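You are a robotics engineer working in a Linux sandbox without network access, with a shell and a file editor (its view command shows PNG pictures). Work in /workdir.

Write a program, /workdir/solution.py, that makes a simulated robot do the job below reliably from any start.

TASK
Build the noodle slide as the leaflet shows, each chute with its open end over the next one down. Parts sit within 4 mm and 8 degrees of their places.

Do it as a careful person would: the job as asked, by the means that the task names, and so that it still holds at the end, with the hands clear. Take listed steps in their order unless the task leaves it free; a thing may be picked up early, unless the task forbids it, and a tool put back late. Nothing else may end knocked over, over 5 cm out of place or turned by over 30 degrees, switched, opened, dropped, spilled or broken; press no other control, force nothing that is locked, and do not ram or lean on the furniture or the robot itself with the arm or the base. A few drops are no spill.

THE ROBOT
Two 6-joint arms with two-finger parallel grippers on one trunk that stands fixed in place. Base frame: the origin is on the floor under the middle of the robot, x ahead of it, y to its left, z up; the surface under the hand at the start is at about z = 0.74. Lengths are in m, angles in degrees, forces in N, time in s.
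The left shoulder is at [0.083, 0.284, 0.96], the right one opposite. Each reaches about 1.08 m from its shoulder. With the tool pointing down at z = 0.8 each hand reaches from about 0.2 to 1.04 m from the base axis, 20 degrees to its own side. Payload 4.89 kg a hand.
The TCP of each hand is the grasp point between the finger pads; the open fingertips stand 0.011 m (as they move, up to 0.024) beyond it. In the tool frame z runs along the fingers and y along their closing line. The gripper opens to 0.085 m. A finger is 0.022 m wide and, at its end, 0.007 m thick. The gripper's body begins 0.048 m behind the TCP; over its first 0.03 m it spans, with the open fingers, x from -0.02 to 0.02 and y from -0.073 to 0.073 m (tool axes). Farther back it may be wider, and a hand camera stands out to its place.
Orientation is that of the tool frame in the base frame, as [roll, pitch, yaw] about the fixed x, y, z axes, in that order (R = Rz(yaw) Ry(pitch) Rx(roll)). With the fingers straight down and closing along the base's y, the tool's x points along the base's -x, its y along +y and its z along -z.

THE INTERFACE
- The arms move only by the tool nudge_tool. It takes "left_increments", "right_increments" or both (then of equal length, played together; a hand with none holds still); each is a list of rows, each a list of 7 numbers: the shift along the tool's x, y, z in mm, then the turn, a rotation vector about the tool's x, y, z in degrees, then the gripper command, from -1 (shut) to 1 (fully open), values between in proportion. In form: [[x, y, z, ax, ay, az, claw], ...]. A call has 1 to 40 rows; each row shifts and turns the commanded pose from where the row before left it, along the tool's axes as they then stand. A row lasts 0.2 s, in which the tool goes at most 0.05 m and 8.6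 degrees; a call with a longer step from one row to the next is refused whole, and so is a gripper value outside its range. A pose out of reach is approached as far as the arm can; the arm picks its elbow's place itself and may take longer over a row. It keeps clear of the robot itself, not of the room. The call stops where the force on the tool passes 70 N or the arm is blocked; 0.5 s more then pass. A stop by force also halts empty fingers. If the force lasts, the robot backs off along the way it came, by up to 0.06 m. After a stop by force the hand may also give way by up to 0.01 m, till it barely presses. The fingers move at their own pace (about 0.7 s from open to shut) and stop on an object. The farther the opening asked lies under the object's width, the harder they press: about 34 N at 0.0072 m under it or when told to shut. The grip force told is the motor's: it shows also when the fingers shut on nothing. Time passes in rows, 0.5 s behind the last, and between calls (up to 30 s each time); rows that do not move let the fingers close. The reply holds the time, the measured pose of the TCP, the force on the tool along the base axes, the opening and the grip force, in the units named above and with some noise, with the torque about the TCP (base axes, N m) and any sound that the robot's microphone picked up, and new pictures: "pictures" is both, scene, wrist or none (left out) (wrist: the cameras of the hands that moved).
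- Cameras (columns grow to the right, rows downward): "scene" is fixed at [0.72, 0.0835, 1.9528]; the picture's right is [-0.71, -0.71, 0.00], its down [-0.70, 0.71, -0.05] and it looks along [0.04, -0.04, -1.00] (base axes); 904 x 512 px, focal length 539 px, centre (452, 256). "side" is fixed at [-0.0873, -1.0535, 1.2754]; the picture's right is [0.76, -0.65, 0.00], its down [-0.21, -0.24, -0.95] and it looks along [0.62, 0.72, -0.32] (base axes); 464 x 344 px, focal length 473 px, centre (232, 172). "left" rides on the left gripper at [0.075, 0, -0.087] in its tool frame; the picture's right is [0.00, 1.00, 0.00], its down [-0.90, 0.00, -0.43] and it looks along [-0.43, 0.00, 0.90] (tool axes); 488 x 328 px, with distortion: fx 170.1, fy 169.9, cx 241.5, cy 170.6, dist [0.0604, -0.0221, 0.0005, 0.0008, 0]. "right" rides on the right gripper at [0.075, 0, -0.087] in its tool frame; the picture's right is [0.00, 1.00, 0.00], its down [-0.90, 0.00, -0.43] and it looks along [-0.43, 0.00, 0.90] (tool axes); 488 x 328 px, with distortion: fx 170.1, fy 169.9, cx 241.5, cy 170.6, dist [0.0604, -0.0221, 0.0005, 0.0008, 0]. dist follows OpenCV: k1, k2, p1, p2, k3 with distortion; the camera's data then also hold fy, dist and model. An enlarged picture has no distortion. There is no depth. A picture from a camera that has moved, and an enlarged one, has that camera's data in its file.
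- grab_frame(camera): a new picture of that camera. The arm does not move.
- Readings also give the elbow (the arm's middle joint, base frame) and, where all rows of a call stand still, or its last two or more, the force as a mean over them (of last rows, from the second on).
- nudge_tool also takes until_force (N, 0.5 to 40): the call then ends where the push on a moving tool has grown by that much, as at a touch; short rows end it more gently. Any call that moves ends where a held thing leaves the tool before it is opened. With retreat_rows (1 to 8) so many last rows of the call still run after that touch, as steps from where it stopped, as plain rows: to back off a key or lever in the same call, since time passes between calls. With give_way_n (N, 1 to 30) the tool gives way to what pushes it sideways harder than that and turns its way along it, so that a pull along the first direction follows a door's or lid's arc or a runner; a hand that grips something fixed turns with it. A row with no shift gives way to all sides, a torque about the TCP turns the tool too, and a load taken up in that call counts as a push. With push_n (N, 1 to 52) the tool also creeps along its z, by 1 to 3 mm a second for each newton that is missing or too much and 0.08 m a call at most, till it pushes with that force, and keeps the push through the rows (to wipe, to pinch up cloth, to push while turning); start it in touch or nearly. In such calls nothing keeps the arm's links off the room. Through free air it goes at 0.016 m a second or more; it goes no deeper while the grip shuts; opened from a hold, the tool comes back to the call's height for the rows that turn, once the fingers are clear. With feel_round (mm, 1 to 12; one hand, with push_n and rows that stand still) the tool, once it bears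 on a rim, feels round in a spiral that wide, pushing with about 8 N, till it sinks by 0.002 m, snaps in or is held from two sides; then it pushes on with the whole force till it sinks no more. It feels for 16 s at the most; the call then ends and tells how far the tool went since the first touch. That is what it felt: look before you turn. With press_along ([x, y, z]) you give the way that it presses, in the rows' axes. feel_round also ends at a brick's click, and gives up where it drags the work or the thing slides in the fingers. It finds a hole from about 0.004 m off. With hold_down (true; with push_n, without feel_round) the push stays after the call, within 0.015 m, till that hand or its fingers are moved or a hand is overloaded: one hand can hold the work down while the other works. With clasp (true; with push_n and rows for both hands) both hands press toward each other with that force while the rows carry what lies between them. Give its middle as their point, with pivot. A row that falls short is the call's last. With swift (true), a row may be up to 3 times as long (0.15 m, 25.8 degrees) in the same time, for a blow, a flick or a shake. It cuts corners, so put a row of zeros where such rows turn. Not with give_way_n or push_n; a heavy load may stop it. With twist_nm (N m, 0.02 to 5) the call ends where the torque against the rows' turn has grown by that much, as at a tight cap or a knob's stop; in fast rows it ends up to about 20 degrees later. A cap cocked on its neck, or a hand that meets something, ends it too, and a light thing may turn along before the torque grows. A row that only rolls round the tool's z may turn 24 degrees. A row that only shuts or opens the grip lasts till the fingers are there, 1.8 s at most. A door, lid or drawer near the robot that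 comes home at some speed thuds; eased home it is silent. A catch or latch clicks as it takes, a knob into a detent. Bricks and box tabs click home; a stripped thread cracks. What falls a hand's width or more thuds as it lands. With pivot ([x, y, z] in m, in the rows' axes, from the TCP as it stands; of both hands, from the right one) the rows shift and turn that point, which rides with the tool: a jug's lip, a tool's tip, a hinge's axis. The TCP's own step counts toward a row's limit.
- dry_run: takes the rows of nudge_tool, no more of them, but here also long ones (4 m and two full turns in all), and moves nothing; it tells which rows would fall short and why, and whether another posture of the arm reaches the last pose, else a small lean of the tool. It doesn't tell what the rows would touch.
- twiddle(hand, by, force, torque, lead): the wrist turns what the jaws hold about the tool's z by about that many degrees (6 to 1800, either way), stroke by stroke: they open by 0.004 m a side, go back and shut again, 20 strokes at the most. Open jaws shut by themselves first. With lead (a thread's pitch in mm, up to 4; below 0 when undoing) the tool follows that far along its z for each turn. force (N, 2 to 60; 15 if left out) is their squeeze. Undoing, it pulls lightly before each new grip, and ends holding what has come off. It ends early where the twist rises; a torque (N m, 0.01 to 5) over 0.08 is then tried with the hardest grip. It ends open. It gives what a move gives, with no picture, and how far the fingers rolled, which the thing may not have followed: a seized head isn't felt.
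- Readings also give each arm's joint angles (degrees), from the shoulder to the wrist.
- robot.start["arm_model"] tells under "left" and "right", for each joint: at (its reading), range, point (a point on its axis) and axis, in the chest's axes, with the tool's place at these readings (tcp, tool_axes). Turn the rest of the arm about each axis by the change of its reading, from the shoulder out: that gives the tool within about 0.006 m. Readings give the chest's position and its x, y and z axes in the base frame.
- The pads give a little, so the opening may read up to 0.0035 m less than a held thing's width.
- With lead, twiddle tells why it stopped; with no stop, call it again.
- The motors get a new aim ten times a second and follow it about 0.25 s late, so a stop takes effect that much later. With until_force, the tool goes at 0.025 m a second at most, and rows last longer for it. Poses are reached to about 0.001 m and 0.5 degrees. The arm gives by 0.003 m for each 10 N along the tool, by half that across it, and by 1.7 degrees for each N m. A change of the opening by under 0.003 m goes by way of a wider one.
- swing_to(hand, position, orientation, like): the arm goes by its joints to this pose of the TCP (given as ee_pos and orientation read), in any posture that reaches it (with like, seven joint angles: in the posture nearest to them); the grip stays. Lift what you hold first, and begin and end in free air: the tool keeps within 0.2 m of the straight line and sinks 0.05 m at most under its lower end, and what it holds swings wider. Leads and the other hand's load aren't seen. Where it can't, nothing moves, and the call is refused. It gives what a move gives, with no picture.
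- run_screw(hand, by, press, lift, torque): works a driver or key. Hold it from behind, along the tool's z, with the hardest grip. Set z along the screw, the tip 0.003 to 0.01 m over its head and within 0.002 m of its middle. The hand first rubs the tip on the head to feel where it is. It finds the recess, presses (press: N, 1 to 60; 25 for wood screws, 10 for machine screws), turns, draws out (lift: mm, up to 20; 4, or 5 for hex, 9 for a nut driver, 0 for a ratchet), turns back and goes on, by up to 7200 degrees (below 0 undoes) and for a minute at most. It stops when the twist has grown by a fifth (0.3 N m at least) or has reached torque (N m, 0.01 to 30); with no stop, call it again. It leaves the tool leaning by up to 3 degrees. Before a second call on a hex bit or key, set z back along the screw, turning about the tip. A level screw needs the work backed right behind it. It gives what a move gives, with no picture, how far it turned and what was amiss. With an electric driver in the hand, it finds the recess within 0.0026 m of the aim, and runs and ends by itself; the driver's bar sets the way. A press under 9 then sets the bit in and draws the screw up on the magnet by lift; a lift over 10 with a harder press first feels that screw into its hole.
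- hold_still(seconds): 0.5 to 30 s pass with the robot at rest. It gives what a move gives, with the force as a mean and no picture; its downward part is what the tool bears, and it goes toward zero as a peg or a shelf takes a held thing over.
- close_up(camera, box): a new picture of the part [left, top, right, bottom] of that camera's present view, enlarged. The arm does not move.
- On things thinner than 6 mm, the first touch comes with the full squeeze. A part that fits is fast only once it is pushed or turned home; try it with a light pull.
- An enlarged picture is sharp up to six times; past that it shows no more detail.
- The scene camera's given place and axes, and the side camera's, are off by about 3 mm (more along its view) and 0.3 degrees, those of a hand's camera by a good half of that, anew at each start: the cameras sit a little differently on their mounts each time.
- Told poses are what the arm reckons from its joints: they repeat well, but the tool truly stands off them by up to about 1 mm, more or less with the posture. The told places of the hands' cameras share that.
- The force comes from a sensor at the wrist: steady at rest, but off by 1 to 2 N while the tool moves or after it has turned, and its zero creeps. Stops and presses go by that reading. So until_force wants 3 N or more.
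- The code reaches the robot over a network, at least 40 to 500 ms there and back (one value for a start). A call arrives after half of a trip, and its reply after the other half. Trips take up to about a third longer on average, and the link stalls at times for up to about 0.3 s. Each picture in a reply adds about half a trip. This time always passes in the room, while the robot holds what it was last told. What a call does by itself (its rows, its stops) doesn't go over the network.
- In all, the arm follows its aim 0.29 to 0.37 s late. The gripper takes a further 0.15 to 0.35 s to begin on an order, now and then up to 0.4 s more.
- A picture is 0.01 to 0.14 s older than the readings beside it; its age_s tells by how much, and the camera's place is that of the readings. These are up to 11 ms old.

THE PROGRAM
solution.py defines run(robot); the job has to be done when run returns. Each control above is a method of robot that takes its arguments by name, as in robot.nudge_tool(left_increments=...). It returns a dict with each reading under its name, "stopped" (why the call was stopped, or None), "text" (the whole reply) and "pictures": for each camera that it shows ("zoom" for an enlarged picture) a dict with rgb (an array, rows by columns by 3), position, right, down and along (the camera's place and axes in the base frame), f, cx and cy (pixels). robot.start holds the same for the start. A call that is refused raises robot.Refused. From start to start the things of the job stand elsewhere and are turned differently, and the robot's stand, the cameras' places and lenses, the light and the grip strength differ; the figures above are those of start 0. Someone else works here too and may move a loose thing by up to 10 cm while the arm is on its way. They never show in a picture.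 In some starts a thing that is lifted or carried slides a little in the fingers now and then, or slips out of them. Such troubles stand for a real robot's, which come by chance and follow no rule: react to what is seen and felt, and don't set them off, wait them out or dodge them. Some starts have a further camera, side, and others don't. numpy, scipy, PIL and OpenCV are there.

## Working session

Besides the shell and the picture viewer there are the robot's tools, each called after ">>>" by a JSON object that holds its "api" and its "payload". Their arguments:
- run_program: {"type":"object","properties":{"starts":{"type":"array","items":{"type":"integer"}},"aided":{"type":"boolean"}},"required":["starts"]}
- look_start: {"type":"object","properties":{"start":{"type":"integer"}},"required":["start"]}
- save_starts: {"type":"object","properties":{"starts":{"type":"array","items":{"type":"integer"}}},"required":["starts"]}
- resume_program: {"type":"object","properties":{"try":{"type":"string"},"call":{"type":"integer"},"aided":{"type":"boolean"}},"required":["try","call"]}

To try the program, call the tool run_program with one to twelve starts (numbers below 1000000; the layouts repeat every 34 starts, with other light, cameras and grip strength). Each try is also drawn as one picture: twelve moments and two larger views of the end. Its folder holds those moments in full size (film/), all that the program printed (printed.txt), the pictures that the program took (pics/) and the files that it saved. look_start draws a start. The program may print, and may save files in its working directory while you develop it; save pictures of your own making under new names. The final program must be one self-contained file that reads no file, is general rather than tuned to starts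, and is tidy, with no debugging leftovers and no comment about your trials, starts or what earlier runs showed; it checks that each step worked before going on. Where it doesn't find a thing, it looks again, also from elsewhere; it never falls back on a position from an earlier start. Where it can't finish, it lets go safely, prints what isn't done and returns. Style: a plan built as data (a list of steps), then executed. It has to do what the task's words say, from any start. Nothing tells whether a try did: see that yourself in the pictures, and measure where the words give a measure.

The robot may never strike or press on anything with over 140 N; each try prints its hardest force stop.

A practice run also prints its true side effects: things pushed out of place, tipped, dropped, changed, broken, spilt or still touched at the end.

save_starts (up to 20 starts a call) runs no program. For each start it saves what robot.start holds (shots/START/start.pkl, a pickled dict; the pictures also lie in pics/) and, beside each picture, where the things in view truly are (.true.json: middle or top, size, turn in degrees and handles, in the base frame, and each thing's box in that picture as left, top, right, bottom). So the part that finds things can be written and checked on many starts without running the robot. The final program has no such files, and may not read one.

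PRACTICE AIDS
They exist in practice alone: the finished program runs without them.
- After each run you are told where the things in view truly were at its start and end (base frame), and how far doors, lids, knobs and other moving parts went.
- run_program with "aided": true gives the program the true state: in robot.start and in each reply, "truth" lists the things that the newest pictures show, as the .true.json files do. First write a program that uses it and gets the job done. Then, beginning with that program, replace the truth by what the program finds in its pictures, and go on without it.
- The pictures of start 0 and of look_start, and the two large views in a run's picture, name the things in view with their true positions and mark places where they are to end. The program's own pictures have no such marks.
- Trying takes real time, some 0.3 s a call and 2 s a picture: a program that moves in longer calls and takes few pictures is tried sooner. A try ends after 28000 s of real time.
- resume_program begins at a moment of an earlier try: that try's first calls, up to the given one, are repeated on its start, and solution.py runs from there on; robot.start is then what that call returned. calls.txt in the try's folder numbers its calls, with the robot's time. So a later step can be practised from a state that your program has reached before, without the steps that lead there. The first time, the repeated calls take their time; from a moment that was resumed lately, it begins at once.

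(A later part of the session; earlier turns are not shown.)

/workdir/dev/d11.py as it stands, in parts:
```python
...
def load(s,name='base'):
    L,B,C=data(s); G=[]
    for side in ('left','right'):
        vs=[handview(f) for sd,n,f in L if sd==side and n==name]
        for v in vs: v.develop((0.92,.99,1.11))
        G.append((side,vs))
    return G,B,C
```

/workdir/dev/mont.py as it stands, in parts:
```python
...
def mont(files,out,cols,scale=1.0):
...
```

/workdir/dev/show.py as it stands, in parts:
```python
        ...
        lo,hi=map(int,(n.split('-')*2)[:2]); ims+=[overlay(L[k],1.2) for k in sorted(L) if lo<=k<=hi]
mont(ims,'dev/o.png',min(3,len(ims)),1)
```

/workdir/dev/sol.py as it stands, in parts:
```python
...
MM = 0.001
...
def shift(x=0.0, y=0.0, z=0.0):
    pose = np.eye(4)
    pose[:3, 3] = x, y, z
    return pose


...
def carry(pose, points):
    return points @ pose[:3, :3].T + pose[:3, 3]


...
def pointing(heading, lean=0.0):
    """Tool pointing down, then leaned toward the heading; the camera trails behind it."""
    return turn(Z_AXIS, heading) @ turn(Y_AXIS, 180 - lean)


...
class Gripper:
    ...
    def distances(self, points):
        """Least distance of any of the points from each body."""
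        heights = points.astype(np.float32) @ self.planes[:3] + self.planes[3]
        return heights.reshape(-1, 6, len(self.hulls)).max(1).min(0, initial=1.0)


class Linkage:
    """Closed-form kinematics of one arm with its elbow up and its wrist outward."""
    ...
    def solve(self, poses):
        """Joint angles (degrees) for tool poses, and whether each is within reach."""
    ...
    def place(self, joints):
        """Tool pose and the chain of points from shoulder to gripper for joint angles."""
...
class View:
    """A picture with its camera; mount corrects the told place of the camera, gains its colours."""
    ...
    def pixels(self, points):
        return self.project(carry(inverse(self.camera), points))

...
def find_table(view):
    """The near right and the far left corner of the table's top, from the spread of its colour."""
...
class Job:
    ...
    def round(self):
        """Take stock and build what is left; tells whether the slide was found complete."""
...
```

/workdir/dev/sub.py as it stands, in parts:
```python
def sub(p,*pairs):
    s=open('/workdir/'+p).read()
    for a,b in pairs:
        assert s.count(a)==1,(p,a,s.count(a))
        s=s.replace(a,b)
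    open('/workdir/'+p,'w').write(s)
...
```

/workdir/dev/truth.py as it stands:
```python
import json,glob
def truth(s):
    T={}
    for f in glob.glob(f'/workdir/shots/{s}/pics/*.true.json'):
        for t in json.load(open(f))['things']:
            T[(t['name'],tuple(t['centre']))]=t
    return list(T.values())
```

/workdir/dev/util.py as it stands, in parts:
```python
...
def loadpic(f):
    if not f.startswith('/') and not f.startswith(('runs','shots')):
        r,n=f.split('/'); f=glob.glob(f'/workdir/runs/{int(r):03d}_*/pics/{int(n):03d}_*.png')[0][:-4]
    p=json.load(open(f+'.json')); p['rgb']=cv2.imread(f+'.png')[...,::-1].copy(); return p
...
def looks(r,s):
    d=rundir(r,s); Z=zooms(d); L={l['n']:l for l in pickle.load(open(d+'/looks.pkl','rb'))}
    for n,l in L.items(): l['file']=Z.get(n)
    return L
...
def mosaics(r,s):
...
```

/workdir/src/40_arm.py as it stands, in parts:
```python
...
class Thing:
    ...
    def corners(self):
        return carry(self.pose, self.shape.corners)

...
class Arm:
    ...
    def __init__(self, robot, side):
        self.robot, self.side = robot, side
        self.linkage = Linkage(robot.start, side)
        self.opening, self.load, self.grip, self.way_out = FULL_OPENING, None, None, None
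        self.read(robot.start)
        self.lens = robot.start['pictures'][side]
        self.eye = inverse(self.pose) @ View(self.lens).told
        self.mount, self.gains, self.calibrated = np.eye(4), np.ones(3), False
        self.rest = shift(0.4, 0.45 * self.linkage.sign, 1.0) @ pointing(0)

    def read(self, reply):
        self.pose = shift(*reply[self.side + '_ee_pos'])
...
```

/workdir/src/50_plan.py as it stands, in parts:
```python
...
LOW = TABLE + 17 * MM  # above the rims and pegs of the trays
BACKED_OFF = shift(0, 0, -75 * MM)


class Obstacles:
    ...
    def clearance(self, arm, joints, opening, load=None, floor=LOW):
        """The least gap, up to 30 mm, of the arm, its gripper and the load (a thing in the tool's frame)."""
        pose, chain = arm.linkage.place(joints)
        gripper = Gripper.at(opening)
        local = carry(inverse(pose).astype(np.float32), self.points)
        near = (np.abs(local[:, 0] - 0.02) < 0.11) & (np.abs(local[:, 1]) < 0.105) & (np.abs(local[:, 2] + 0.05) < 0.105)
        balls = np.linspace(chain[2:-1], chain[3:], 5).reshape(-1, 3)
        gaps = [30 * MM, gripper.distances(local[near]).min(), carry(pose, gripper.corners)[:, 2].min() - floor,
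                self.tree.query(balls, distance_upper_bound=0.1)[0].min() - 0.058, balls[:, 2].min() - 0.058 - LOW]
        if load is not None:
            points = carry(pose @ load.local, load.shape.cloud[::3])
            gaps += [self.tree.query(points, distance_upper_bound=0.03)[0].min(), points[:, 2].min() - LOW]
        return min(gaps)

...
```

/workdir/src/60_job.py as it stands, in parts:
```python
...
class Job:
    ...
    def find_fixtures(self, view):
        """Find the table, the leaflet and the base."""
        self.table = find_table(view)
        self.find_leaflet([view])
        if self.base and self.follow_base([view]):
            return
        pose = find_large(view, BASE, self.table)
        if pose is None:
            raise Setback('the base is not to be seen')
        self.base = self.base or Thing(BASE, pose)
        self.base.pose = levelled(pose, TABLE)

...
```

View /workdir/runs/015_start18/film.png

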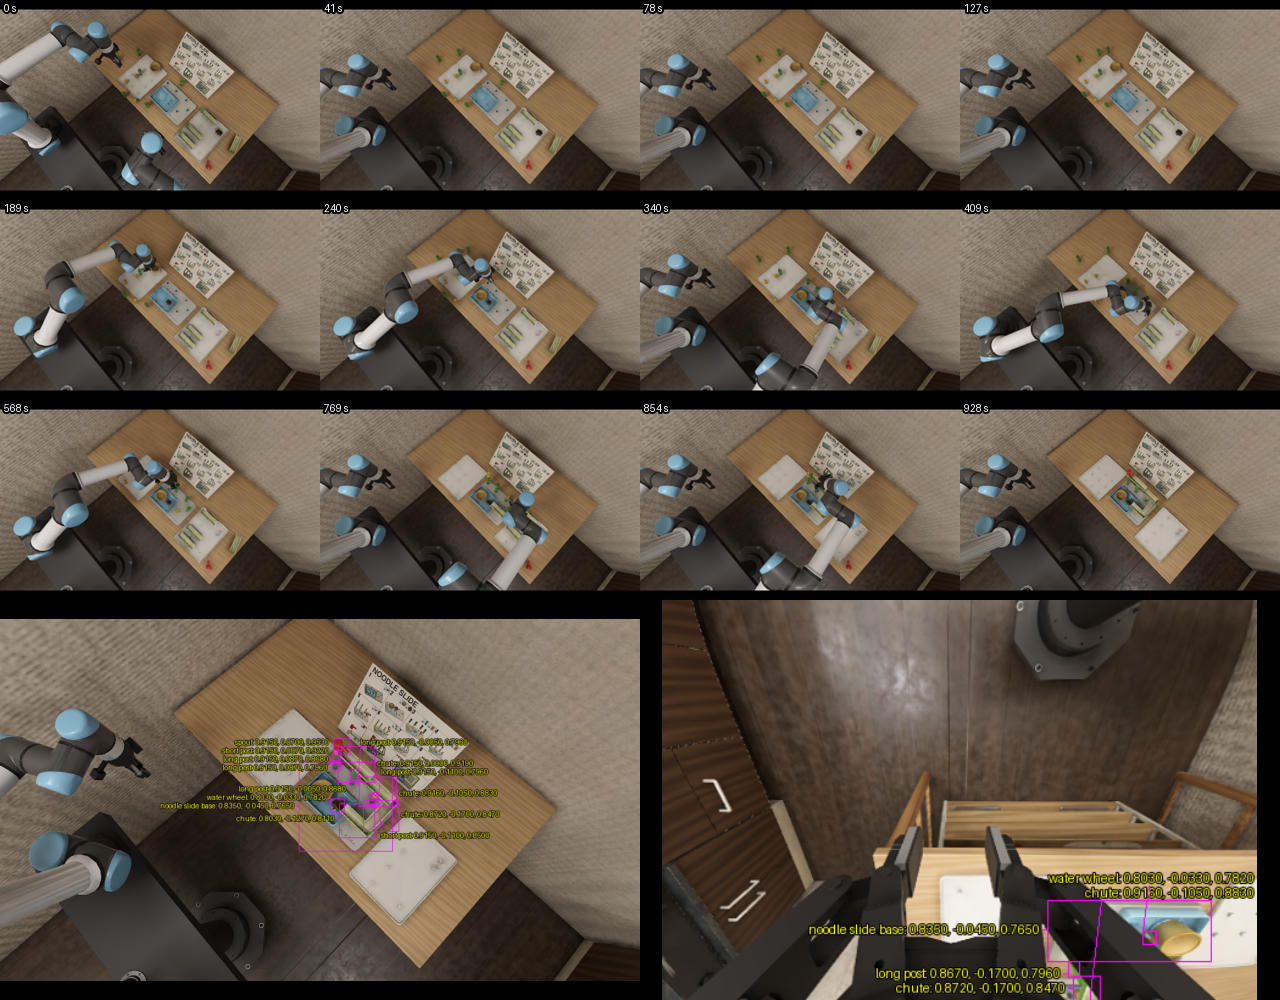

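View /workdir/runs/015_start18/film/11_928s.png

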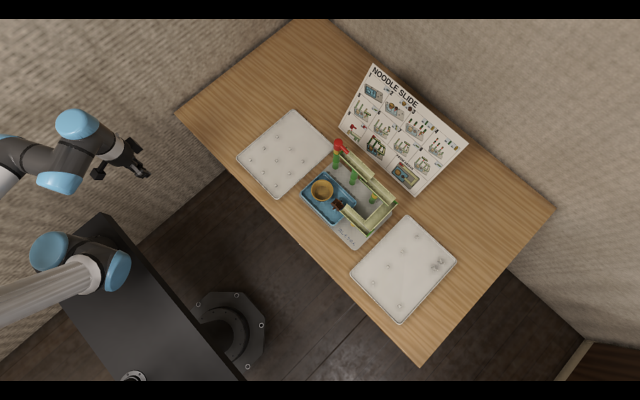

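```bash
cd /workdir && ls shots | sort -n | tr '\n' ' '; ls shots/18 shots/18/pics; cat dev/mont.py; cat src/34_search.py
```

```text
0 1 2 3 4 5 6 7 8 9 10 11 12 13 14 15 16 17 18 19 shots/18:
pics
start.pkl

shots/18/pics:
000_left.json
000_left.png
000_left.true.json
000_right.json
000_right.png
000_right.true.json
000_scene.json
000_scene.png
000_scene.true.json
000_side.json
000_side.png
000_side.true.json
import sys, cv2, numpy as np
def mont(files,out,cols,scale=1.0):
    ims=[cv2.imread(f) if isinstance(f,str) else f for f in files]
    ims=[cv2.resize(i,None,fx=scale,fy=scale,interpolation=cv2.INTER_AREA if scale<1 else cv2.INTER_CUBIC) for i in ims]
    h=max(i.shape[0] for i in ims); w=max(i.shape[1] for i in ims)
    rows=(len(ims)+cols-1)//cols
    M=np.zeros((rows*h,cols*w,3),np.uint8)
    for k,i in enumerate(ims):
        if i.ndim==2: i=cv2.cvtColor(i,cv2.COLOR_GRAY2BGR)
        M[k//cols*h:k//cols*h+i.shape[0],k%cols*w:k%cols*w+i.shape[1]]=i
    cv2.imwrite(out,M)
if __name__=='__main__':
    mont(sys.argv[4:],sys.argv[1],int(sys.argv[2]),float(sys.argv[3]))


# ---------------------------------------------------------------- finding things in a picture

TABLE = 0.74
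FOREGROUND = oblong(620, 1000, -550, 550, 750) * MM


def is_round(kind, rest):
    """Whether turning a resting thing about the vertical hardly changes its look."""
    return kind in (LONG_POST, SHORT_POST, CUP) and abs(rest[2, 2]) > 0.99


class Window:
    """A coarse cut-out round a pixel that tells for each colour how well the picture bears it out."""

    def __init__(self, view, pixel, radius, grain, colours, claimed, unknown):
        density = view.density(view.point(pixel, TABLE + 0.02))
        self.view, self.grain, self.scale = view, grain, 1 / (grain * density)
        self.corner = np.asarray(pixel) - radius * density
        size = round(2 * radius / grain)
        warp = np.c_[np.eye(2), 0.25 / self.scale - self.corner] * 2 * self.scale

        def cut(image, outside):
            return cv2.warpAffine(image, warp, (2 * size, 2 * size), flags=cv2.INTER_NEAREST, borderValue=outside)

        labels, known = cut(view.labels, OTHER), cut(unknown, 1) == 0
        worth = (2 * LIKENESS[:, labels] * (cut(claimed, 0) > 0) - 1) * known
        worth[OTHER] = -0.7 * np.isin(labels, colours) * (cut(claimed, 0) > 0) * known
        self.evidence = worth.reshape(-1, size, 2, size, 2).mean((2, 4)).astype(np.float32)

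    def slide(self, shape, pose):
        """Shift a shape level to where it covers the most of its colours and has the least of them
        round it; that area, and the pose."""
        view = self.view
        pixels = view.pixels(carry(pose, shape.corners))
        corner = pixels.min(0) - 3 / self.scale
        size = np.ceil(np.ptp(pixels, axis=0) * self.scale).astype(int) + 7
        if size.max() >= self.evidence.shape[1]:
            return -1, pose
        stamp = np.zeros(size[::-1], np.uint8)
        for colour, corners in shape.patches(carry(inverse(pose), view.camera[:3, 3])):
            view.paint(stamp, [corners], pose, colour, corner, self.scale)
        near = cv2.dilate(stamp, np.ones((5, 5))) > 0
        scores = sum(cv2.matchTemplate(self.evidence[colour], np.float32(near & (stamp == colour)), cv2.TM_CCORR)
                     for colour in np.unique(stamp))
        _, score, _, at = cv2.minMaxLoc(scores)
        middle = carry(pose, shape.middle)
        moved = view.point(view.pixels(middle) + self.corner + np.divide(at, self.scale) - corner, middle[2])
        return score * self.grain ** 2, shift(*(moved - middle)) @ pose


def explain(view, kinds, pixel, claimed, unknown, level, screens=()):
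    """The kind and pose that best explain the colours round a pixel, with the edges' agreement."""
    radius = max(kind.shape.radius for kind in kinds) / MM
    window = Window(view, pixel, 2.3 * radius, max(1.2, radius / 35), kinds[0].colours, claimed, unknown)
    guesses = []
    for kind in kinds:
        for order, rest in enumerate(kind.rests):
            yaws = [0] if is_round(kind, rest) else range(-40, 41, 5) if kind is LEAFLET else range(0, 360, 10)
            scored = []
            for yaw in yaws:
                pose = shift(0, 0, level) @ turn(Z_AXIS, yaw) @ rest
                middle = carry(pose, kind.shape.middle)
                scored.append(window.slide(kind.shape, shift(*(view.point(pixel, middle[2]) - middle)) @ pose))
            for k, (score, pose) in enumerate(scored):
                if score >= max(scored[k - 1][0], scored[(k + 1) % len(scored)][0], 1):
                    score, pose = window.slide(kind.shape, pose)
                    odds = 1 if order == 0 else 0.88 if tilt_of(rest) < 30 else 0.75
                    guesses.append((score * odds, kind, pose, 0.2 if order == 0 else 4))
    best = (0, 0, None, None)
    for score, kind, pose, tilt in sorted(guesses, key=lambda guess: -guess[0])[:6]:
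        if score > best[0]:
            pose = fit(kind.shape, pose, [view], spread((15, 15, 1), (tilt, tilt, 15)), screens=screens,
                       reach=3 + kind.shape.radius / MM / 15)
            quality = agreement(kind.shape, pose, [view], screens) * exposure(kind.shape, pose, [view], screens)
            best = max(best, (score * quality, quality, kind, pose), key=lambda entry: entry[0])
    return best[1:]


def find_table(view):
    """The near right and the far left corner of the table's top, from the spread of its colour."""
    hsv = cv2.cvtColor(cv2.blur(view.image, (5, 5)), cv2.COLOR_RGB2HSV)
    sample = (view.paint(np.zeros_like(view.blind), [FOREGROUND]) > 0) & (view.labels == WOOD)
    hue, saturation, value = np.median(hsv[sample], axis=0).tolist()
    alike = cv2.inRange(hsv, (hue - 8, saturation * 0.65, value * 0.6), (hue + 8, saturation * 1.5, value * 1.6))
    grid = np.stack(np.broadcast_arrays(*np.ogrid[0.45:1.5:0.005, -1:1:0.005], TABLE), -1)
    top = np.uint8(view.lookup(alike, view.pixels(grid), 0))
    top = cv2.morphologyEx(cv2.morphologyEx(top, cv2.MORPH_CLOSE, np.ones((3, 3))), cv2.MORPH_OPEN, np.ones((13, 13)))
    if not top.any():
        raise Setback('the table is not to be seen')
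    return np.array([grid[top > 0].min(0), grid[top > 0].max(0)])[:, :2]


def outside(view, bounds, height):
    """A mask of what lies beyond the room over a part of the table."""
    room = np.array(list(itertools.product(*bounds.T, (TABLE, TABLE + height))))
    return view.paint(np.ones_like(view.blind), [room], value=0) | view.blind


def blobs(view, colours, least, known):
    """Masks of the connected areas of some colours outside the known mask, the largest first."""
    mask = np.uint8(np.isin(view.labels, colours) & (known == 0))
    mask = cv2.morphologyEx(cv2.morphologyEx(mask, cv2.MORPH_OPEN, np.ones((3, 3))), cv2.MORPH_CLOSE, np.ones((5, 5)))
    _, numbers, stats, centres = cv2.connectedComponentsWithStats(mask)
    for k in np.argsort(-stats[1:, cv2.CC_STAT_AREA])[:60] + 1:
        if stats[k, cv2.CC_STAT_AREA] > least * view.density(view.point(centres[k], TABLE + 0.02)) ** 2:
            yield np.uint8(numbers == k)


def thickest(mask):
    """The pixel deepest inside a mask, and its depth."""
    x, y, width, height = cv2.boundingRect(mask)
    depths = cv2.distanceTransform(np.pad(mask[y:y + height, x:x + width], 1), cv2.DIST_L2, 3)
    _, depth, _, at = cv2.minMaxLoc(depths)
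    return np.add(at, (x - 1, y - 1)), depth


def find_large(view, kind, bounds):
    """The pose of the base or the leaflet on a part of the table, or None."""
    found, unknown = [], outside(view, bounds, 0.02)
    for blob in itertools.islice(blobs(view, kind.colours[:1], 3000 if kind is BASE else 15000, unknown), 4):
        rows, columns = np.nonzero(blob[::4, ::4])
        claimed = np.ones_like(blob) if kind is BASE else blob
        found.append(explain(view, [kind], (4 * columns.mean(), 4 * rows.mean()), claimed, unknown, TABLE))
    quality, _, pose = max(found, key=lambda entry: entry[0], default=(0, None, None))
    return pose if quality > 0.25 else None


def find_parts(view, kinds, bounds, known, level_at, screens=()):
    """Quality, kind and pose of every part in a view outside the known mask."""
    found, known = [], known | outside(view, bounds + [[-0.04], [0.04]], 0.09)
    for colours in dict.fromkeys(kind.colours for kind in kinds):
        family = [kind for kind in kinds if kind.colours == colours]
        for blob in blobs(view, colours, 120, known):
            claimed = cv2.dilate(blob, np.ones((7, 7)))
            for _ in range(10):
                pixel, depth = thickest(blob) if blob.any() else ((0, 0), 0)
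                point = view.point(pixel, TABLE + 0.02)
                density = view.density(point)
                if depth < 4 * density:
                    break
                quality, kind, pose = explain(view, family, pixel, claimed, known, level_at(point), screens)
                if quality > 0.27 and (np.diff([bounds[0] - 0.01, pose[:2, 3], bounds[1] + 0.01], axis=0) > 0).all():
                    found.append((quality, kind, pose))
                    covered = view.paint(np.zeros_like(blob), kind.shape.hulls, pose)
                    known |= covered
                    blob[cv2.dilate(covered, np.ones((round(4 * density) | 1,) * 2)) > 0] = 0
                else:
                    cv2.circle(blob, pixel.tolist(), round(depth + 20 * density), 0, -1)
    return found
```

```bash
cd /workdir && cat > dev/t.py <<'E'
from util import *
ims=[]
for s in range(20):
    p=loadpic(f'shots/{s}/pics/000_scene'); v=View(p); im=cv2.resize(p['rgb'][...,::-1],(480,int(480*p['rgb'].shape[0]/p['rgb'].shape[1])),interpolation=cv2.INTER_AREA)
    k=480/p['rgb'].shape[1]
    for y in (.7,-.7,.8,-.8):
        q=v.pixels(np.array([[0.2,y,0],[0.6,y,0]]))*k
        cv2.line(im,tuple(q[0].astype(int).tolist()),tuple(q[1].astype(int).tolist()),(0,255,255) if abs(y)<.75 else (255,255,0),1)
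    cv2.putText(im,str(s),(4,20),0,.7,(255,255,255),2); ims.append(im)
mont(ims,'dev/o.png',4)
E
python3 dev/t.py
```

```text
(no output)
```

View /workdir/dev/o.png

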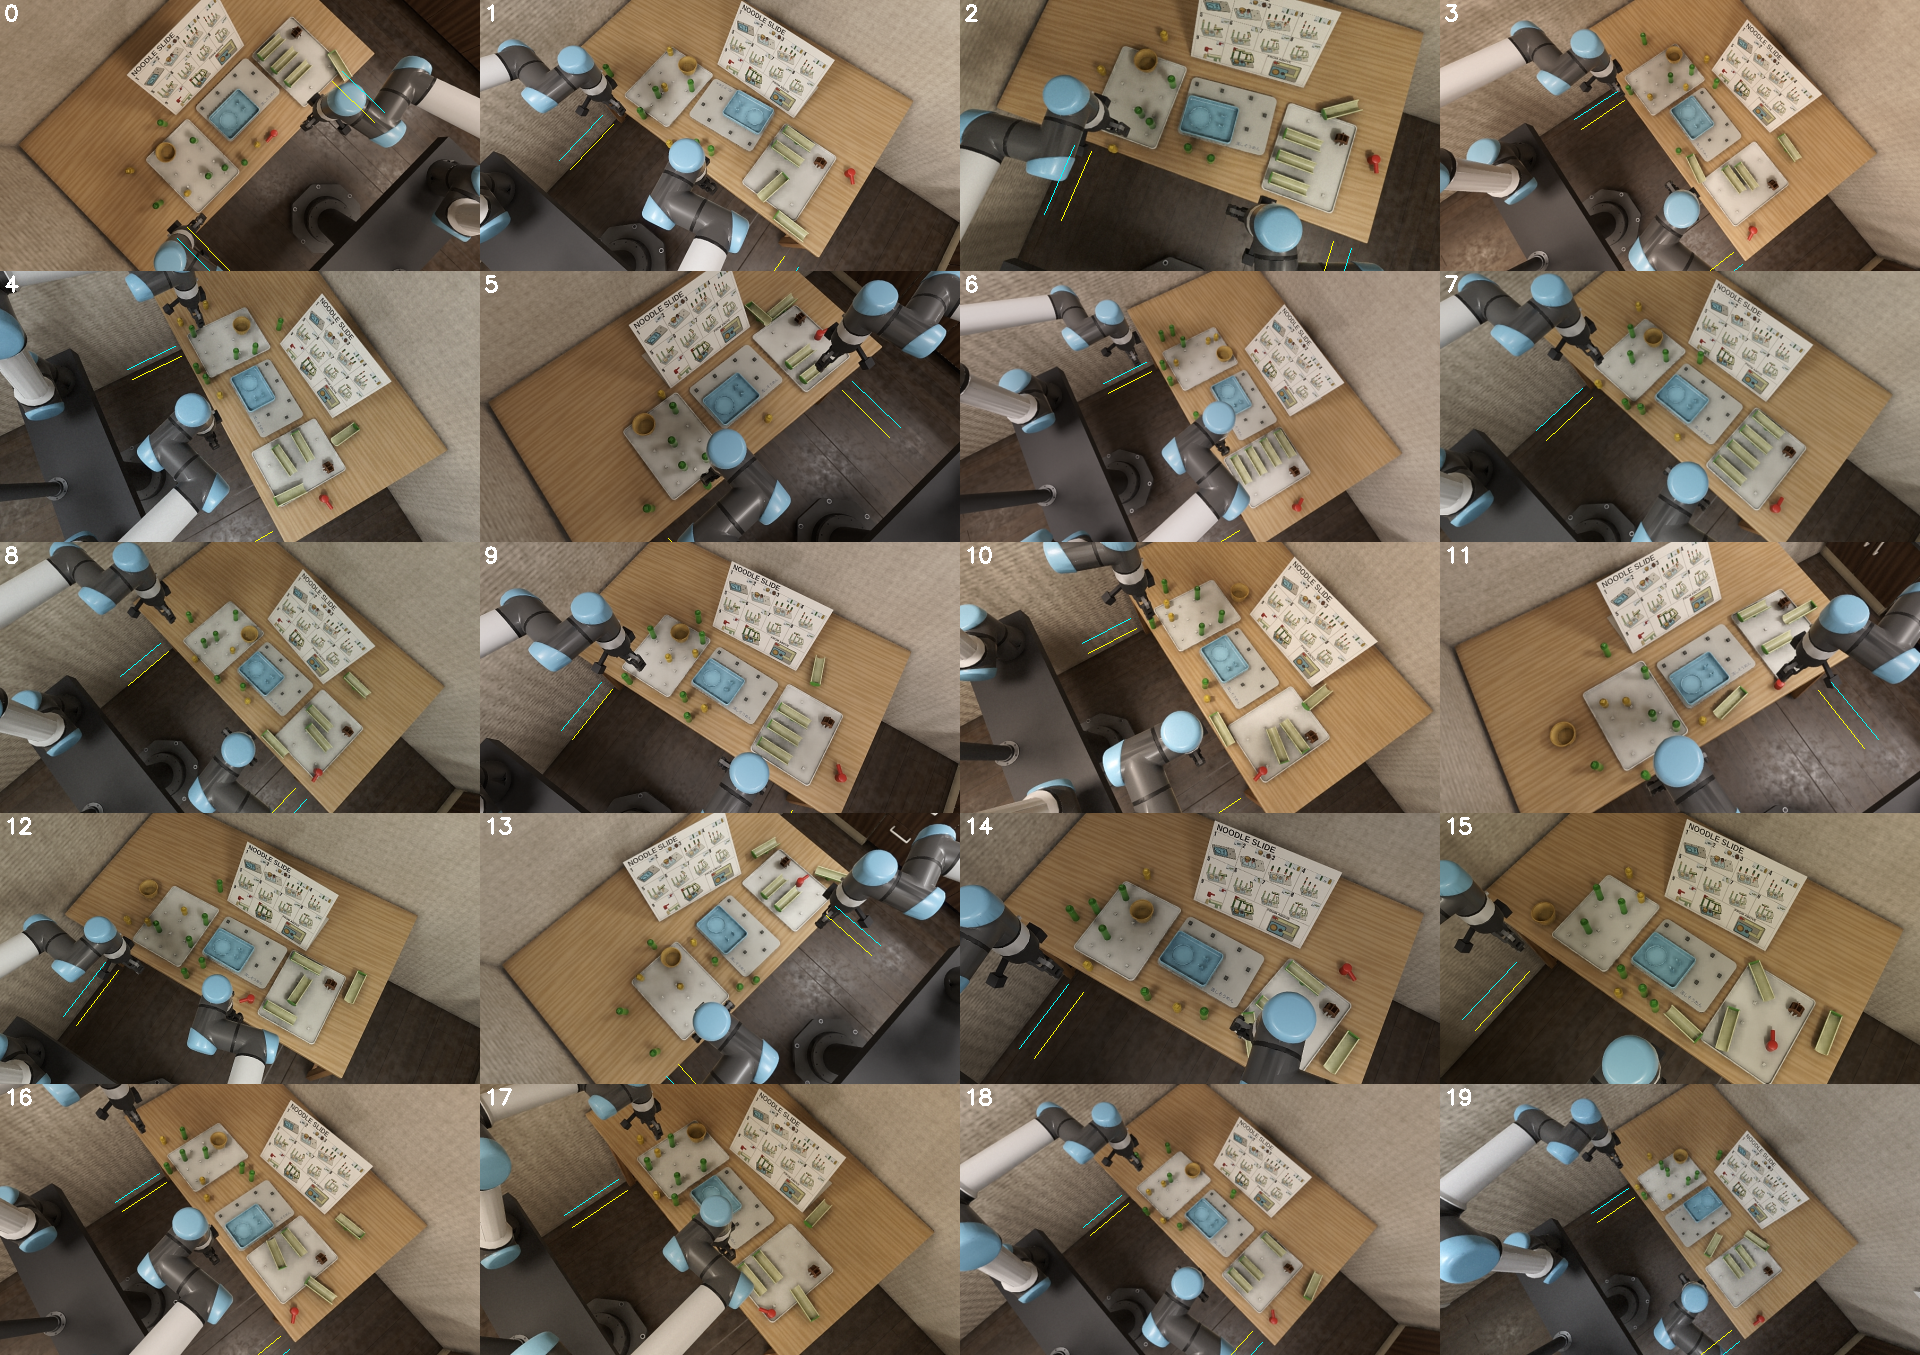

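```bash
cd /workdir && cat > dev/t.py <<'E'
from util import *
import pickle
for d in sorted(glob.glob('runs/01[345]_*')):
    r,s=d[5:].split('_start'); s=int(s)
    try: v=next(mosaics(r,s))
    except StopIteration: continue
    T=find_table(v)
    st=pickle.load(open(f'shots/{s%34}/start.pkl','rb')); lk=Linkage(st,'left')
    L=[l for l in pickle.load(open(d+'/looks.pkl','rb')) if l['side']=='left']
    ys=sorted([(lk.place(lk.solve(l['pose'])[0])[1][:,1].max(),l['n'],l['by']) for l in L])[::-1]
    rest=lk.place(lk.solve(shift(0.4,0.45,1.0)@pointing(0))[0])[1][:,1].max()
    print(r,s,T.round(3).tolist(),'w %.3f'%(T[1,1]-T[0,1]),'rest %.3f'%rest,'gap %.3f'%(T[1,1]-ys[0][0]),ys[0][1:], 'root',lk.root.round(3))
E
python3 dev/t.py
```

```text
013 0 [[0.605, -0.62], [1.395, 0.73]] w 1.350 rest 0.521 gap 0.115 (223, 'inspect') root [0.06 0.42 0.96]
013 15 [[0.645, -0.72], [1.455, 0.64]] w 1.360 rest 0.521 gap 0.176 (94, 'take') root [0.06 0.42 0.96]
013 16 [[0.595, -0.62], [1.39, 0.74]] w 1.360 rest 0.521 gap 0.441 (27, '<genexpr>') root [0.06 0.42 0.96]
013 3 [[0.6, -0.525], [1.395, 0.83]] w 1.355 rest 0.521 gap 0.193 (57, 'check_hold') root [0.06 0.42 0.96]
013 7 [[0.605, -0.575], [1.405, 0.785]] w 1.360 rest 0.521 gap 0.175 (295, 'take') root [0.06 0.42 0.96]
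013 9 [[0.595, -0.67], [1.39, 0.68]] w 1.350 rest 0.521 gap 0.211 (295, 'inspect') root [0.06 0.42 0.96]
014 13 [[0.595, -0.525], [1.39, 0.825]] w 1.350 rest 0.521 gap 0.168 (122, 'take') root [0.06 0.42 0.96]
014 14 [[0.6, -0.52], [1.405, 0.84]] w 1.360 rest 0.521 gap 0.247 (240, 'take') root [0.06 0.42 0.96]
014 15 [[0.645, -0.72], [1.455, 0.64]] w 1.360 rest 0.521 gap 0.180 (212, 'inspect') root [0.06 0.42 0.96]
014 16 [[0.595, -0.62], [1.39, 0.74]] w 1.360 rest 0.521 gap 0.198 (246, 'take') root [0.06 0.42 0.96]
014 2 [[0.61, -0.525], [1.405, 0.825]] w 1.350 rest 0.521 gap 0.255 (293, 'take') root [0.06 0.42 0.96]
014 4 [[0.61, -0.62], [1.41, 0.735]] w 1.355 rest 0.521 gap 0.120 (283, 'inspect') root [0.06 0.42 0.96]
014 5 [[0.605, -0.535], [1.4, 0.825]] w 1.360 rest 0.521 gap 0.129 (163, 'inspect') root [0.06 0.42 0.96]
014 8 [[0.61, -0.675], [1.41, 0.685]] w 1.360 rest 0.521 gap 0.115 (226, 'inspect') root [0.06 0.42 0.96]
015 10 [[0.605, -0.72], [1.41, 0.645]] w 1.365 rest 0.521 gap 0.097 (213, 'inspect') root [0.06 0.42 0.96]
015 11 [[0.605, -0.575], [1.4, 0.785]] w 1.360 rest 0.521 gap 0.163 (77, 'take') root [0.06 0.42 0.96]
015 12 [[0.595, -0.63], [1.395, 0.72]] w 1.350 rest 0.521 gap 0.142 (198, 'inspect') root [0.06 0.42 0.96]
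015 17 [[0.595, -0.625], [1.395, 0.74]] w 1.365 rest 0.521 gap 0.127 (266, 'inspect') root [0.06 0.42 0.96]
015 18 [[0.605, -0.63], [1.405, 0.725]] w 1.355 rest 0.521 gap 0.031 (186, 'inspect') root [0.06 0.42 0.96]
015 19 [[0.605, -0.53], [1.405, 0.825]] w 1.355 rest 0.521 gap 0.189 (94, 'inspect') root [0.06 0.42 0.96]
015 34 [[0.605, -0.635], [1.4, 0.725]] w 1.360 rest 0.521 gap 0.106 (212, 'inspect') root [0.06 0.42 0.96]
015 37 [[0.605, -0.525], [1.335, 0.83]] w 1.355 rest 0.521 gap 0.188 (206, 'take') root [0.06 0.42 0.96]
015 6 [[0.61, -0.625], [1.41, 0.735]] w 1.360 rest 0.521 gap 0.073 (233, 'inspect') root [0.06 0.42 0.96]
015 8 [[0.61, -0.675], [1.41, 0.685]] w 1.360 rest 0.521 gap 0.199 (234, 'take') root [0.06 0.42 0.96]
```

```bash
cd /workdir && cat dev/plan_test.py; cat dev/sub.py; cat src/10_geom.py src/25_kinds.py
```

```text
from util import *
import time,types
TN={'long post':LONG_POST,'short post':SHORT_POST,'chute':CHUTE,'spout':SPOUT,'water wheel':WHEEL,'noodle slide base':BASE}
def world(s):
    f=f'/workdir/dev/w{s}.pkl'
    st=pickle.load(open(f'/workdir/shots/{s}/start.pkl','rb')); v=View(st['pictures']['scene']); v.balance(FOREGROUND)
    if not os.path.exists(f):
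        T=find_table(v); out=[]
        for t in truth(s):
            k=TN[t['name']]; out.append((k.name,at(*t['centre'],t['yaw'])@turn(Y_AXIS,-t['tilt'] if k is CHUTE else 0)@shift(*-k.shape.middle)))
        l=find_large(v,LEAFLET,T); out.append(('leaflet',l))
        F=find_parts(v,[CUP],T,v.paint(np.zeros_like(v.blind),LEAFLET.shape.hulls,l),lambda p:TABLE+.002)
        out.append(('cup',max(F,key=lambda f:f[0])[2])); pickle.dump((T,out),open(f,'wb'))
    T,out=pickle.load(open(f,'rb'))
    return st,v,T,[Thing(KN[n],P) for n,P in out]
def why(job,part,goals):
    k=part.kind; O=Obstacles(job.things(part)); print('  ',k.name,desc(part.pose),'->',desc(goals[0]))
    for label,poses in (('take',[part.pose]),('give',goals[:4])):
      for arm in job.arms:
        R=collections.Counter()
        for P in poses:
            c=awkwardness(arm,P@k.grip_poses,k.depth+.015)
            for i in np.nonzero(np.isfinite(c))[0]:
                g=k.grips[i]; T=P@g.pose
                if not suits(k,g): R['self']+=1; continue
                if has_room(arm,O,k,P,g,0): R['OK']+=1; R['min']=min(R.get('min',99),round(c[i]+g.cost,1)); continue
                q=arm.linkage.solve(T)[0]; G=Gripper.at(g.opening); d=G.distances(carry(inverse(T),O.points))
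                if d.min()<.003: R['body%d'%(d.argmin()//2)]+=1
                elif carry(T,G.corners)[:,2].min()<LOW+.001: R['floor']+=1
                elif O.clearance(arm,q,g.opening,floor=TABLE)<.003: R['link']+=1
                else: R['back']+=1
        print('     ',label,arm.side,dict(R))
class Sim(Job):
    def inspect(s,arm,part): return [0]
    def take(s,arm,part,grip,views):
        tool=part.pose@grip.pose; arm.opening=grip.opening; s.travel(arm,tool@BACKED_OFF); arm.follow([tool]); arm.opening=0; arm.width=grip.width
        if part.kind is WHEEL and not s.stands: s.stands.append(Thing(WHEEL,part.pose))
        part.ride_on(arm); arm.load,arm.grip=part,grip; arm.follow([shift(z=part.kind.depth+.015)@arm.pose])
        s.out.append('%s:%s%d%s'%(part.kind.name[:2],arm.side[0],180-tilt_of(tool),'/w%d/c%.0f'%(grip.width*1000,grip.cost) if grip.cost>1.5 else ''))
    def check_hold(s,arm): pass
    def measure_seat(s,arm,step): return s.place_of(step)
    def confirm(s,arm,step,part): s.loose.remove(part); s.record(step,part)
    def set_down(s,arm,stage): s.out[-1]+='>(%d,%d)'%tuple(stage[:2,3]*1000); Job.set_down(s,arm,stage)
    def is_bare(s,points):
        p=points.reshape(-1,3); ok=((p[:,:2]>s.table[0]+.015)&(p[:,:2]<s.table[1]-.015)).all(1)
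        b=carry(inverse(s.base.pose),p); ok&=(abs(b[:,0])>.156)|(abs(b[:,1])>.108); ok&=p[:,0]<1.01
        for x,y in s.trays: ok&=(abs(p[:,0]-x)>.163)|(abs(p[:,1]-y)>.128)
        ok&=cKDTree(s.first).query(p[:,:2])[0]>.004
        return ok.reshape(points.shape[:-1])
def send(arm,twists,**k):
    for t in twists:
        arm.pose=arm.pose@from_twist(t)
        if not arm.linkage.solve(arm.pose)[1]:
            q=arm.linkage.solve(arm.pose)[0]
            if q[2]<3 or abs(q[5])>175: arm.bad=q.round()
    if arm.opening: arm.width=arm.opening
    return False
Arm.send=send
def make(s,seed=0):
    st,v,T,things=world(s); job=Sim(types.SimpleNamespace(start=st)); job.table=T; job.out=[]
    job.base=[t for t in things if t.kind is BASE][0]; job.base.pose=levelled(job.base.pose,TABLE); job.leaflet=[t for t in things if t.kind is LEAFLET][0]
    job.loose=[t for t in things if t.kind.grips]; w=[t for t in things if t.kind is WHEEL][0].pose
    job.trays=[(T[0,0]+.21,T[0,1]+.26),(T[0,0]+.21,T[0,1]+.89)]
    for t in job.loose:
        if t.kind is CUP: t.pose=at(*t.pose[:2,3],.742)
    R=np.random.default_rng(seed*100+s)
    def clear(t):
        P=carry(t.pose,t.shape.cloud); O=Obstacles([u for u in job.things(t)]); b=carry(inverse(job.base.pose),P)
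        return O.distance(P)>.012 and (t is job.base or not ((abs(b[:,0])<.16)&(abs(b[:,1])<.112)).any()) and P[:,0].min()>T[0,0] and not (lambda l:((l[:,0]>0)&(abs(l[:,1])<.22)).any())(carry(inverse(job.leaflet.pose),P))
    def rand(t):
        while 1:
            t.pose=at(R.uniform(T[0,0]+.03,T[0,0]+.5),R.uniform(T[0,1]+.05,T[0,1]+.6) if t.kind in(CHUTE,SPOUT) else R.uniform(T[0,1]+.55,T[0,1]+1.2),TABLE,R.uniform(0,360))
            if clear(t) and min(np.linalg.norm(t.pose[:2,3]-(.083,y)) for y in(.284,-.284))<1.0: break
    if seed:
        yaw=R.choice([-90,90,0,180],p=[.4,.2,.2,.2])+R.uniform(-6,6); flat=abs(math.sin(math.radians(yaw)))>.5
        job.base.pose=at(T[0,0]+(R.uniform(.22,.285) if flat else R.uniform(.19,.23)),T[0,1]+.585+R.uniform(-.03,.03)*(1 if flat else 2.5),TABLE,yaw)
        job.leaflet.pose=shift(max(0,job.base.corners[:,0].max()+.012-job.leaflet.pose[0,3]))@job.leaflet.pose
    for k in KINDS:
        while job.missing(k): job.loose.append(Thing(k,np.eye(4))); rand(job.loose[-1])
    for t in job.loose:
        if seed and t.kind is not WHEEL and (not clear(t) or R.random()<.3): rand(t)
    job.first=np.concatenate([carry(t.pose,t.shape.cloud)[:,:2] for t in job.loose])
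    for a in job.arms: a.pose=a.rest
    return job
def play(job,tag):
    t0=time.time(); step=None
    try:
        job.clear_round_slide(); job.out.append('|')
        for step in job.to_do(): job.do(step)
    except Setback as e:
        print(tag,'FAIL',e,step and step.site,'base',desc(job.base.pose),' '.join(job.out[-3:]))
        if os.environ.get('WHY') and step:
            for p in [p for p in job.loose if p.kind is step.kind][:2]: why(job,p,job.place_of(step)@step.kind.twins)
        return
    odd=[o for o in job.out if '/' in o or '>' in o or o=='|' or int(o[4:])>45]
    print(tag,'ok %.0fs'%(time.time()-t0),' '.join(odd),*[a.bad for a in job.arms if hasattr(a,'bad')],flush=True)
if __name__=='__main__':
    for a in sys.argv[1:]:
        s,seed=map(int,(a+'.0').split('.')[:2]); play(make(s,seed),a)
def sub(p,*pairs):
    s=open('/workdir/'+p).read()
    for a,b in pairs:
        assert s.count(a)==1,(p,a,s.count(a))
        s=s.replace(a,b)
    open('/workdir/'+p,'w').write(s)
def cut(p,a,b,new):
    s=open('/workdir/'+p).read(); assert s.count(a)==1,(p,a,s.count(a)); i=s.index(a); j=len(s) if b is None else s.index(b,i)
    open('/workdir/'+p,'w').write(s[:i]+new+s[j:])
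import collections
import functools
import itertools
import math

import cv2
import numpy as np
from scipy.spatial import cKDTree
from scipy.spatial.transform import Rotation

MM = 0.001
X_AXIS, Y_AXIS, Z_AXIS = np.eye(3)


# ---------------------------------------------------------------- poses

def shift(x=0.0, y=0.0, z=0.0):
    pose = np.eye(4)
    pose[:3, 3] = x, y, z
    return pose


def turn(axis, degrees):
    pose = np.eye(4)
    pose[:3, :3] = cv2.Rodrigues(np.asarray(axis, float) * math.radians(degrees))[0]
    return pose


def inverse(pose):
    out = np.eye(4)
    out[:3, :3] = pose[:3, :3].T
    out[:3, 3] = -pose[:3, :3].T @ pose[:3, 3]
    return out


def carry(pose, points):
    return points @ pose[:3, :3].T + pose[:3, 3]


def from_twist(twist):
    pose = shift(*twist[:3])
    pose[:3, :3] = cv2.Rodrigues(np.array(twist[3:], float))[0]
    return pose


def to_twist(pose):
    return np.r_[pose[:3, 3], Rotation.from_matrix(pose[:3, :3]).as_rotvec()]


def gap(a, b):
    """Distance and angle (degrees) between two poses."""
    twist = to_twist(inverse(a) @ b)
    return np.linalg.norm(twist[:3]), math.degrees(np.linalg.norm(twist[3:]))


def between(a, b, share):
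    """The pose that share of the straight way from a to b."""
    return a @ from_twist(to_twist(inverse(a) @ b) * share)


def unit(vectors):
    return vectors / (np.linalg.norm(vectors, axis=-1, keepdims=True) + 1e-12)


def tilt_of(pose):
    return math.degrees(math.acos(np.clip(pose[2, 2], -1, 1)))


def pointing(heading, lean=0.0):
    """Tool pointing down, then leaned toward the heading; the camera trails behind it."""
    return turn(Z_AXIS, heading) @ turn(Y_AXIS, 180 - lean)


def spread(mm, degrees):
    """Standard deviations of a twist; each argument is one value or three."""
    return np.r_[np.broadcast_to(mm, 3) * MM, np.radians(np.broadcast_to(degrees, 3))]



# ---------------------------------------------------------------- the kinds of parts

class Grip:
    """A way to hold a part: the pads meet it at centre, and their tips reach bite beyond that.
    The fingers open by spare more than its width."""

    def __init__(self, centre, frame, width, bite, cost, spare=13):
        self.width, self.cost, self.spare = width * MM, cost, spare * MM
        self.pose = shift(*np.multiply(centre, MM)) @ frame @ shift(0, 0, bite * MM - finger_tip(self.width))
        self.opening = self.width + self.spare
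        self.fits = None


def post_grips(height):
    """Round the shaft; for a post that lies in a narrow place also tightly, by the peg or by the ends."""
    levels = ((height - 17, 15, 0), (height / 2, 8, 1)) if height > 50 else ((24, 9, 0), (26, 5, 0.4), (18, 8, 1))
    grips = [Grip((0, 0, level), pointing(heading, lean), 26, bite, cost + (lean < 0))
             for heading in range(0, 360, 15) for lean in range(-135, 136, 15) for level, bite, cost in levels]
    for heading, lean in itertools.product(range(0, 360, 10), (-90, 90)):
        frame = pointing(heading, lean)
        grips += [Grip((0, 0, level), frame, 26, 3, 6, 6) for level in range(0, height, 8)]
        grips.append(Grip((0, 0, height + 14), frame, 12, 5, 7, 11))
        grips += [Grip((0, 0, 24), frame @ turn(Z_AXIS, 90), 48, 3, 7, 6)] * (height < 50)
    return grips


def trough_grips(x, frame, cost):
    """Across a chute's trough, or on one of its walls, at a place along it."""
    axis = np.array([x, 0, 34.3 - x * 0.052])
    for roll in (0, -8, 8, -15, 15, -22, 22, -29, 29):
        yield Grip(axis - 0.8 * Z_AXIS, turn(X_AXIS, roll) @ frame, 40, 10 + abs(roll) / 12, cost + (roll / 13) ** 2)
    for side, roll in itertools.product((-1, 1), (8, 18, 27, 36)):
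        rolled, half = turn(X_AXIS, -side * roll), math.radians(roll + 7.3)
        inner = 17 * math.cos(half)  # the inner pad spans a chord from the rim to its tip
        yield Grip(axis + carry(rolled, side * (inner + 20.4) / 2 * Y_AXIS), rolled @ frame, 20.4 - inner,
                   17 * math.sin(half) + 1, cost + 5 + roll / 12, 13 - roll / 8)


def chute_grips():
    """On the trough, or on the plate at its closed end, past the nearer rim."""
    grips = []
    for heading, lean in itertools.product((0, 180), range(-135, 136, 15)):
        for x in (0, -25, 25, -50, 50) if abs(lean) <= 45 else (0, -25, 25):
            grips += trough_grips(x, pointing(heading, lean), (lean < 0) + (x / 25) ** 2)
        if abs(lean) <= 60:
            frame = turn(Y_AXIS, 3) @ pointing(heading + 90, lean)
            way = math.copysign(1, frame[1, 2])
            centre = np.array([-68.5, -17 * way, 40.8]) + 14 * way * np.cross(X_AXIS, frame[:3, 2])
            grips.append(Grip(centre, frame, 4, 11 + lean ** 2 / 240, 6 + (lean < 0)))
    return grips


def spout_grips():
    """Round the body, or round the nozzle."""
    grips = [Grip((0, 0, level), pointing(heading, lean), 30, bite, cost + (lean < 0))
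             for heading in (0, 15, 30, 150, 165, 180, 195, 210, 330, 345) for lean in range(-135, 136, 15)
             for level, bite, cost in ((24, 9, 0), (26, 5, 0.4), (18, 8, 1))]
    return grips + [Grip((35, 0, 25.2), turn(Y_AXIS, 7) @ turn(X_AXIS, roll) @ pointing(heading, lean), 14, 6, 6)
                    for roll in range(0, 360, 15) for heading in (0, 180) for lean in (-15, 0, 15)]


def cup_grips():
    return [Grip((38 * math.cos(math.radians(a)), 38 * math.sin(math.radians(a)), 35),
                 turn(Z_AXIS, a) @ turn(Y_AXIS, 8) @ pointing(heading, lean), 6, 6, lean < 0)
            for a in range(0, 360, 15) for heading in (-90, 90) for lean in range(-60, 61, 15)]


def wheel_grips():
    grips = []
    for spin, heading in itertools.product(range(0, 360, 15), (0, 180)):
        spun = turn(Y_AXIS, spin)
        grips += [Grip((0, 0, 0), spun @ pointing(heading + 90, lean), 44, 7 - abs(lean) / 15, 0.5 + (lean < 0))
                  for lean in range(-45, 46, 15)]
        grips.append(Grip((0, 0, 0), spun @ pointing(heading), 48, 8, 0))
    return grips


class Kind:
    """A sort of thing. rests are the ways it can lie, the proper one first; twins are the turns
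    that leave it the same; depth is how far it goes down into its seat."""

    def __init__(self, name, shape, colours, rests=(), twins=(np.eye(4),), grips=(), depth=12, height=0):
        self.name, self.shape, self.colours, self.grips = name, shape, colours, grips
        self.grip_poses, self.grip_costs = np.array([g.pose for g in grips]), np.array([g.cost for g in grips])
        self.twins, self.depth, self.height = np.array(twins), depth * MM, height * MM
        self.rests = [shift(0, 0, -carry(r, shape.corners)[:, 2].min()) @ r for r in (np.eye(4), *rests)]


def turns(axis, step):
    return [turn(axis, angle) for angle in range(0, 360, step)]


SITES = {'first peg': (-132.1, 80.4, 14), 'second peg': (-40.1, 80.4, 14), 'third peg': (64.9, 80.4, 14),
         'fourth peg': (124.9, 32.4, 14), 'fifth peg': (76.9, -31.6, 14),
         'ring': (-89.9, -34.8, 15.7), 'forks': (-12.1, -31.6, 42)}
PEGS = [site for site in SITES if site.endswith('peg')]

BASE = Kind('base', base_shape(SITES), (BLUE, WHITE, DARK))
LEAFLET = Kind('leaflet', leaflet_shape(), (WHITE,))
LEAFLET.rests = [np.eye(4)]
LONG_POST = Kind('long post', post_shape(72, GREEN), (GREEN, PALE), [turn(X_AXIS, 90)], turns(Z_AXIS, 90),
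                 post_grips(72), height=72)
SHORT_POST = Kind('short post', post_shape(36, YELLOW), (YELLOW,), [turn(X_AXIS, 90)], turns(Z_AXIS, 90),
                  post_grips(36), height=36)
CHUTE = Kind('chute', chute_shape(), (GREEN, PALE),
             [turn(Y_AXIS, -16), turn(X_AXIS, 78), turn(X_AXIS, -78), turn(Y_AXIS, -93), turn(Y_AXIS, 177)],
             grips=chute_grips())
SPOUT = Kind('spout', spout_shape(), (RED,),
             [turn(Y_AXIS, 10) @ turn(X_AXIS, 90), turn(Y_AXIS, 10) @ turn(X_AXIS, -90), turn(Y_AXIS, 175)],
             grips=spout_grips())
CUP = Kind('cup', cup_shape(), (YELLOW,), [turn(X_AXIS, 76), turn(X_AXIS, 180)], turns(Z_AXIS, 15), cup_grips(),
           depth=6)
WHEEL = Kind('water wheel', wheel_shape(), (BROWN,), [turn(X_AXIS, 60)],
             [flip @ spin for flip in turns(Z_AXIS, 180) for spin in turns(Y_AXIS, 15)], wheel_grips(), depth=32)
```

```bash
cd /workdir/dev && cat > e.py <<'E'
from sub import *
sub('src/50_plan.py',
("""        balls = np.linspace(chain[2:-1], chain[3:], 5).reshape(-1, 3)
        gaps = [30 * MM, gripper.distances(local[near]).min(), carry(pose, gripper.corners)[:, 2].min() - floor,
                self.tree.query(balls, distance_upper_bound=0.1)[0].min() - 0.058, balls[:, 2].min() - 0.058 - LOW]
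""","""        corners, balls = carry(pose, gripper.corners), np.linspace(chain[2:-1], chain[3:], 5).reshape(-1, 3)
        links = min(self.tree.query(balls, distance_upper_bound=0.1)[0].min(), balls[:, 2].min() - LOW,
                    arm.wall - balls[:, 1].max())
        gaps = [30 * MM, links - LINK_RADIUS, gripper.distances(local[near]).min(), corners[:, 2].min() - floor,
                arm.wall - corners[:, 1].max()]
"""),
("""BACKED_OFF = shift(0, 0, -75 * MM)
""","""LINK_RADIUS = 58 * MM
BACKED_OFF = shift(0, 0, -75 * MM)
"""))
sub('src/40_arm.py',("""        self.rest = shift(0.4, 0.45 * self.linkage.sign, 1.0) @ pointing(0)
""","""        self.rest = shift(0.4, 0.45 * self.linkage.sign, 1.0) @ pointing(0)
        self.wall = math.inf  # the y of the wall along the table's left edge, once that is seen
"""))
sub('src/60_job.py',("""        self.table = find_table(view)
""","""        self.table = find_table(view)
        for arm in self.arms:
            arm.wall = self.table[1, 1]
"""))
sub('dev/plan_test.py',("    for a in job.arms: a.pose=a.rest\n","    for a in job.arms: a.pose=a.rest; a.wall=T[1,1]\n"))
E
python3 e.py; cd ..; (WHY=1 python3 dev/plan_test.py 0 1 2 3 4 5 6 7 8 9 > /tmp/a.txt 2>&1 &  sleep 3; WHY=1 python3 dev/plan_test.py 10 11 12 13 14 15 16 17 18 19 > /tmp/b.txt 2>&1; wait); cat /tmp/a.txt /tmp/b.txt | cut -c1-250
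```

```text
0 ok 16s | ch:r33/w40/c2 sp:l0>(739,108)
1 ok 14s |
2 ok 22s | ch:r16>(673,-101) sp:r0>(685,179)
3 ok 17s lo:l15>(980,515) ch:r45/w4/c6>(944,-424) | ch:r16/w4/c6 ch:l30/w40/c2 sp:r0>(695,179)
4 ok 13s |
5 ok 15s | ch:r19/w40/c5 sp:r0>(700,181)
6 ok 15s | ch:r33/w40/c2 sp:r0>(720,74)
7 ok 17s lo:l15>(920,485) | sp:r0>(675,89)
8 ok 15s ch:r27/w6/c8>(949,-581) |
9 ok 20s | ch:r30>(676,-125)
10 ok 14s |
11 ok 14s | ch:r30/w4/c7
12 ok 13s | ch:r21/w40/c2
13 ok 12s |
14 ok 14s | ch:r45/w4/c7 sp:r30>(709,183)
15 ok 19s | sh:l30>(750,-179) sp:r0>(744,-51)
16 ok 14s ch:r45/w4/c6>(953,-517) |
17 ok 19s | ch:r30>(689,-206)
18 ok 15s lo:l30>(845,430) |
19 ok 15s |
```

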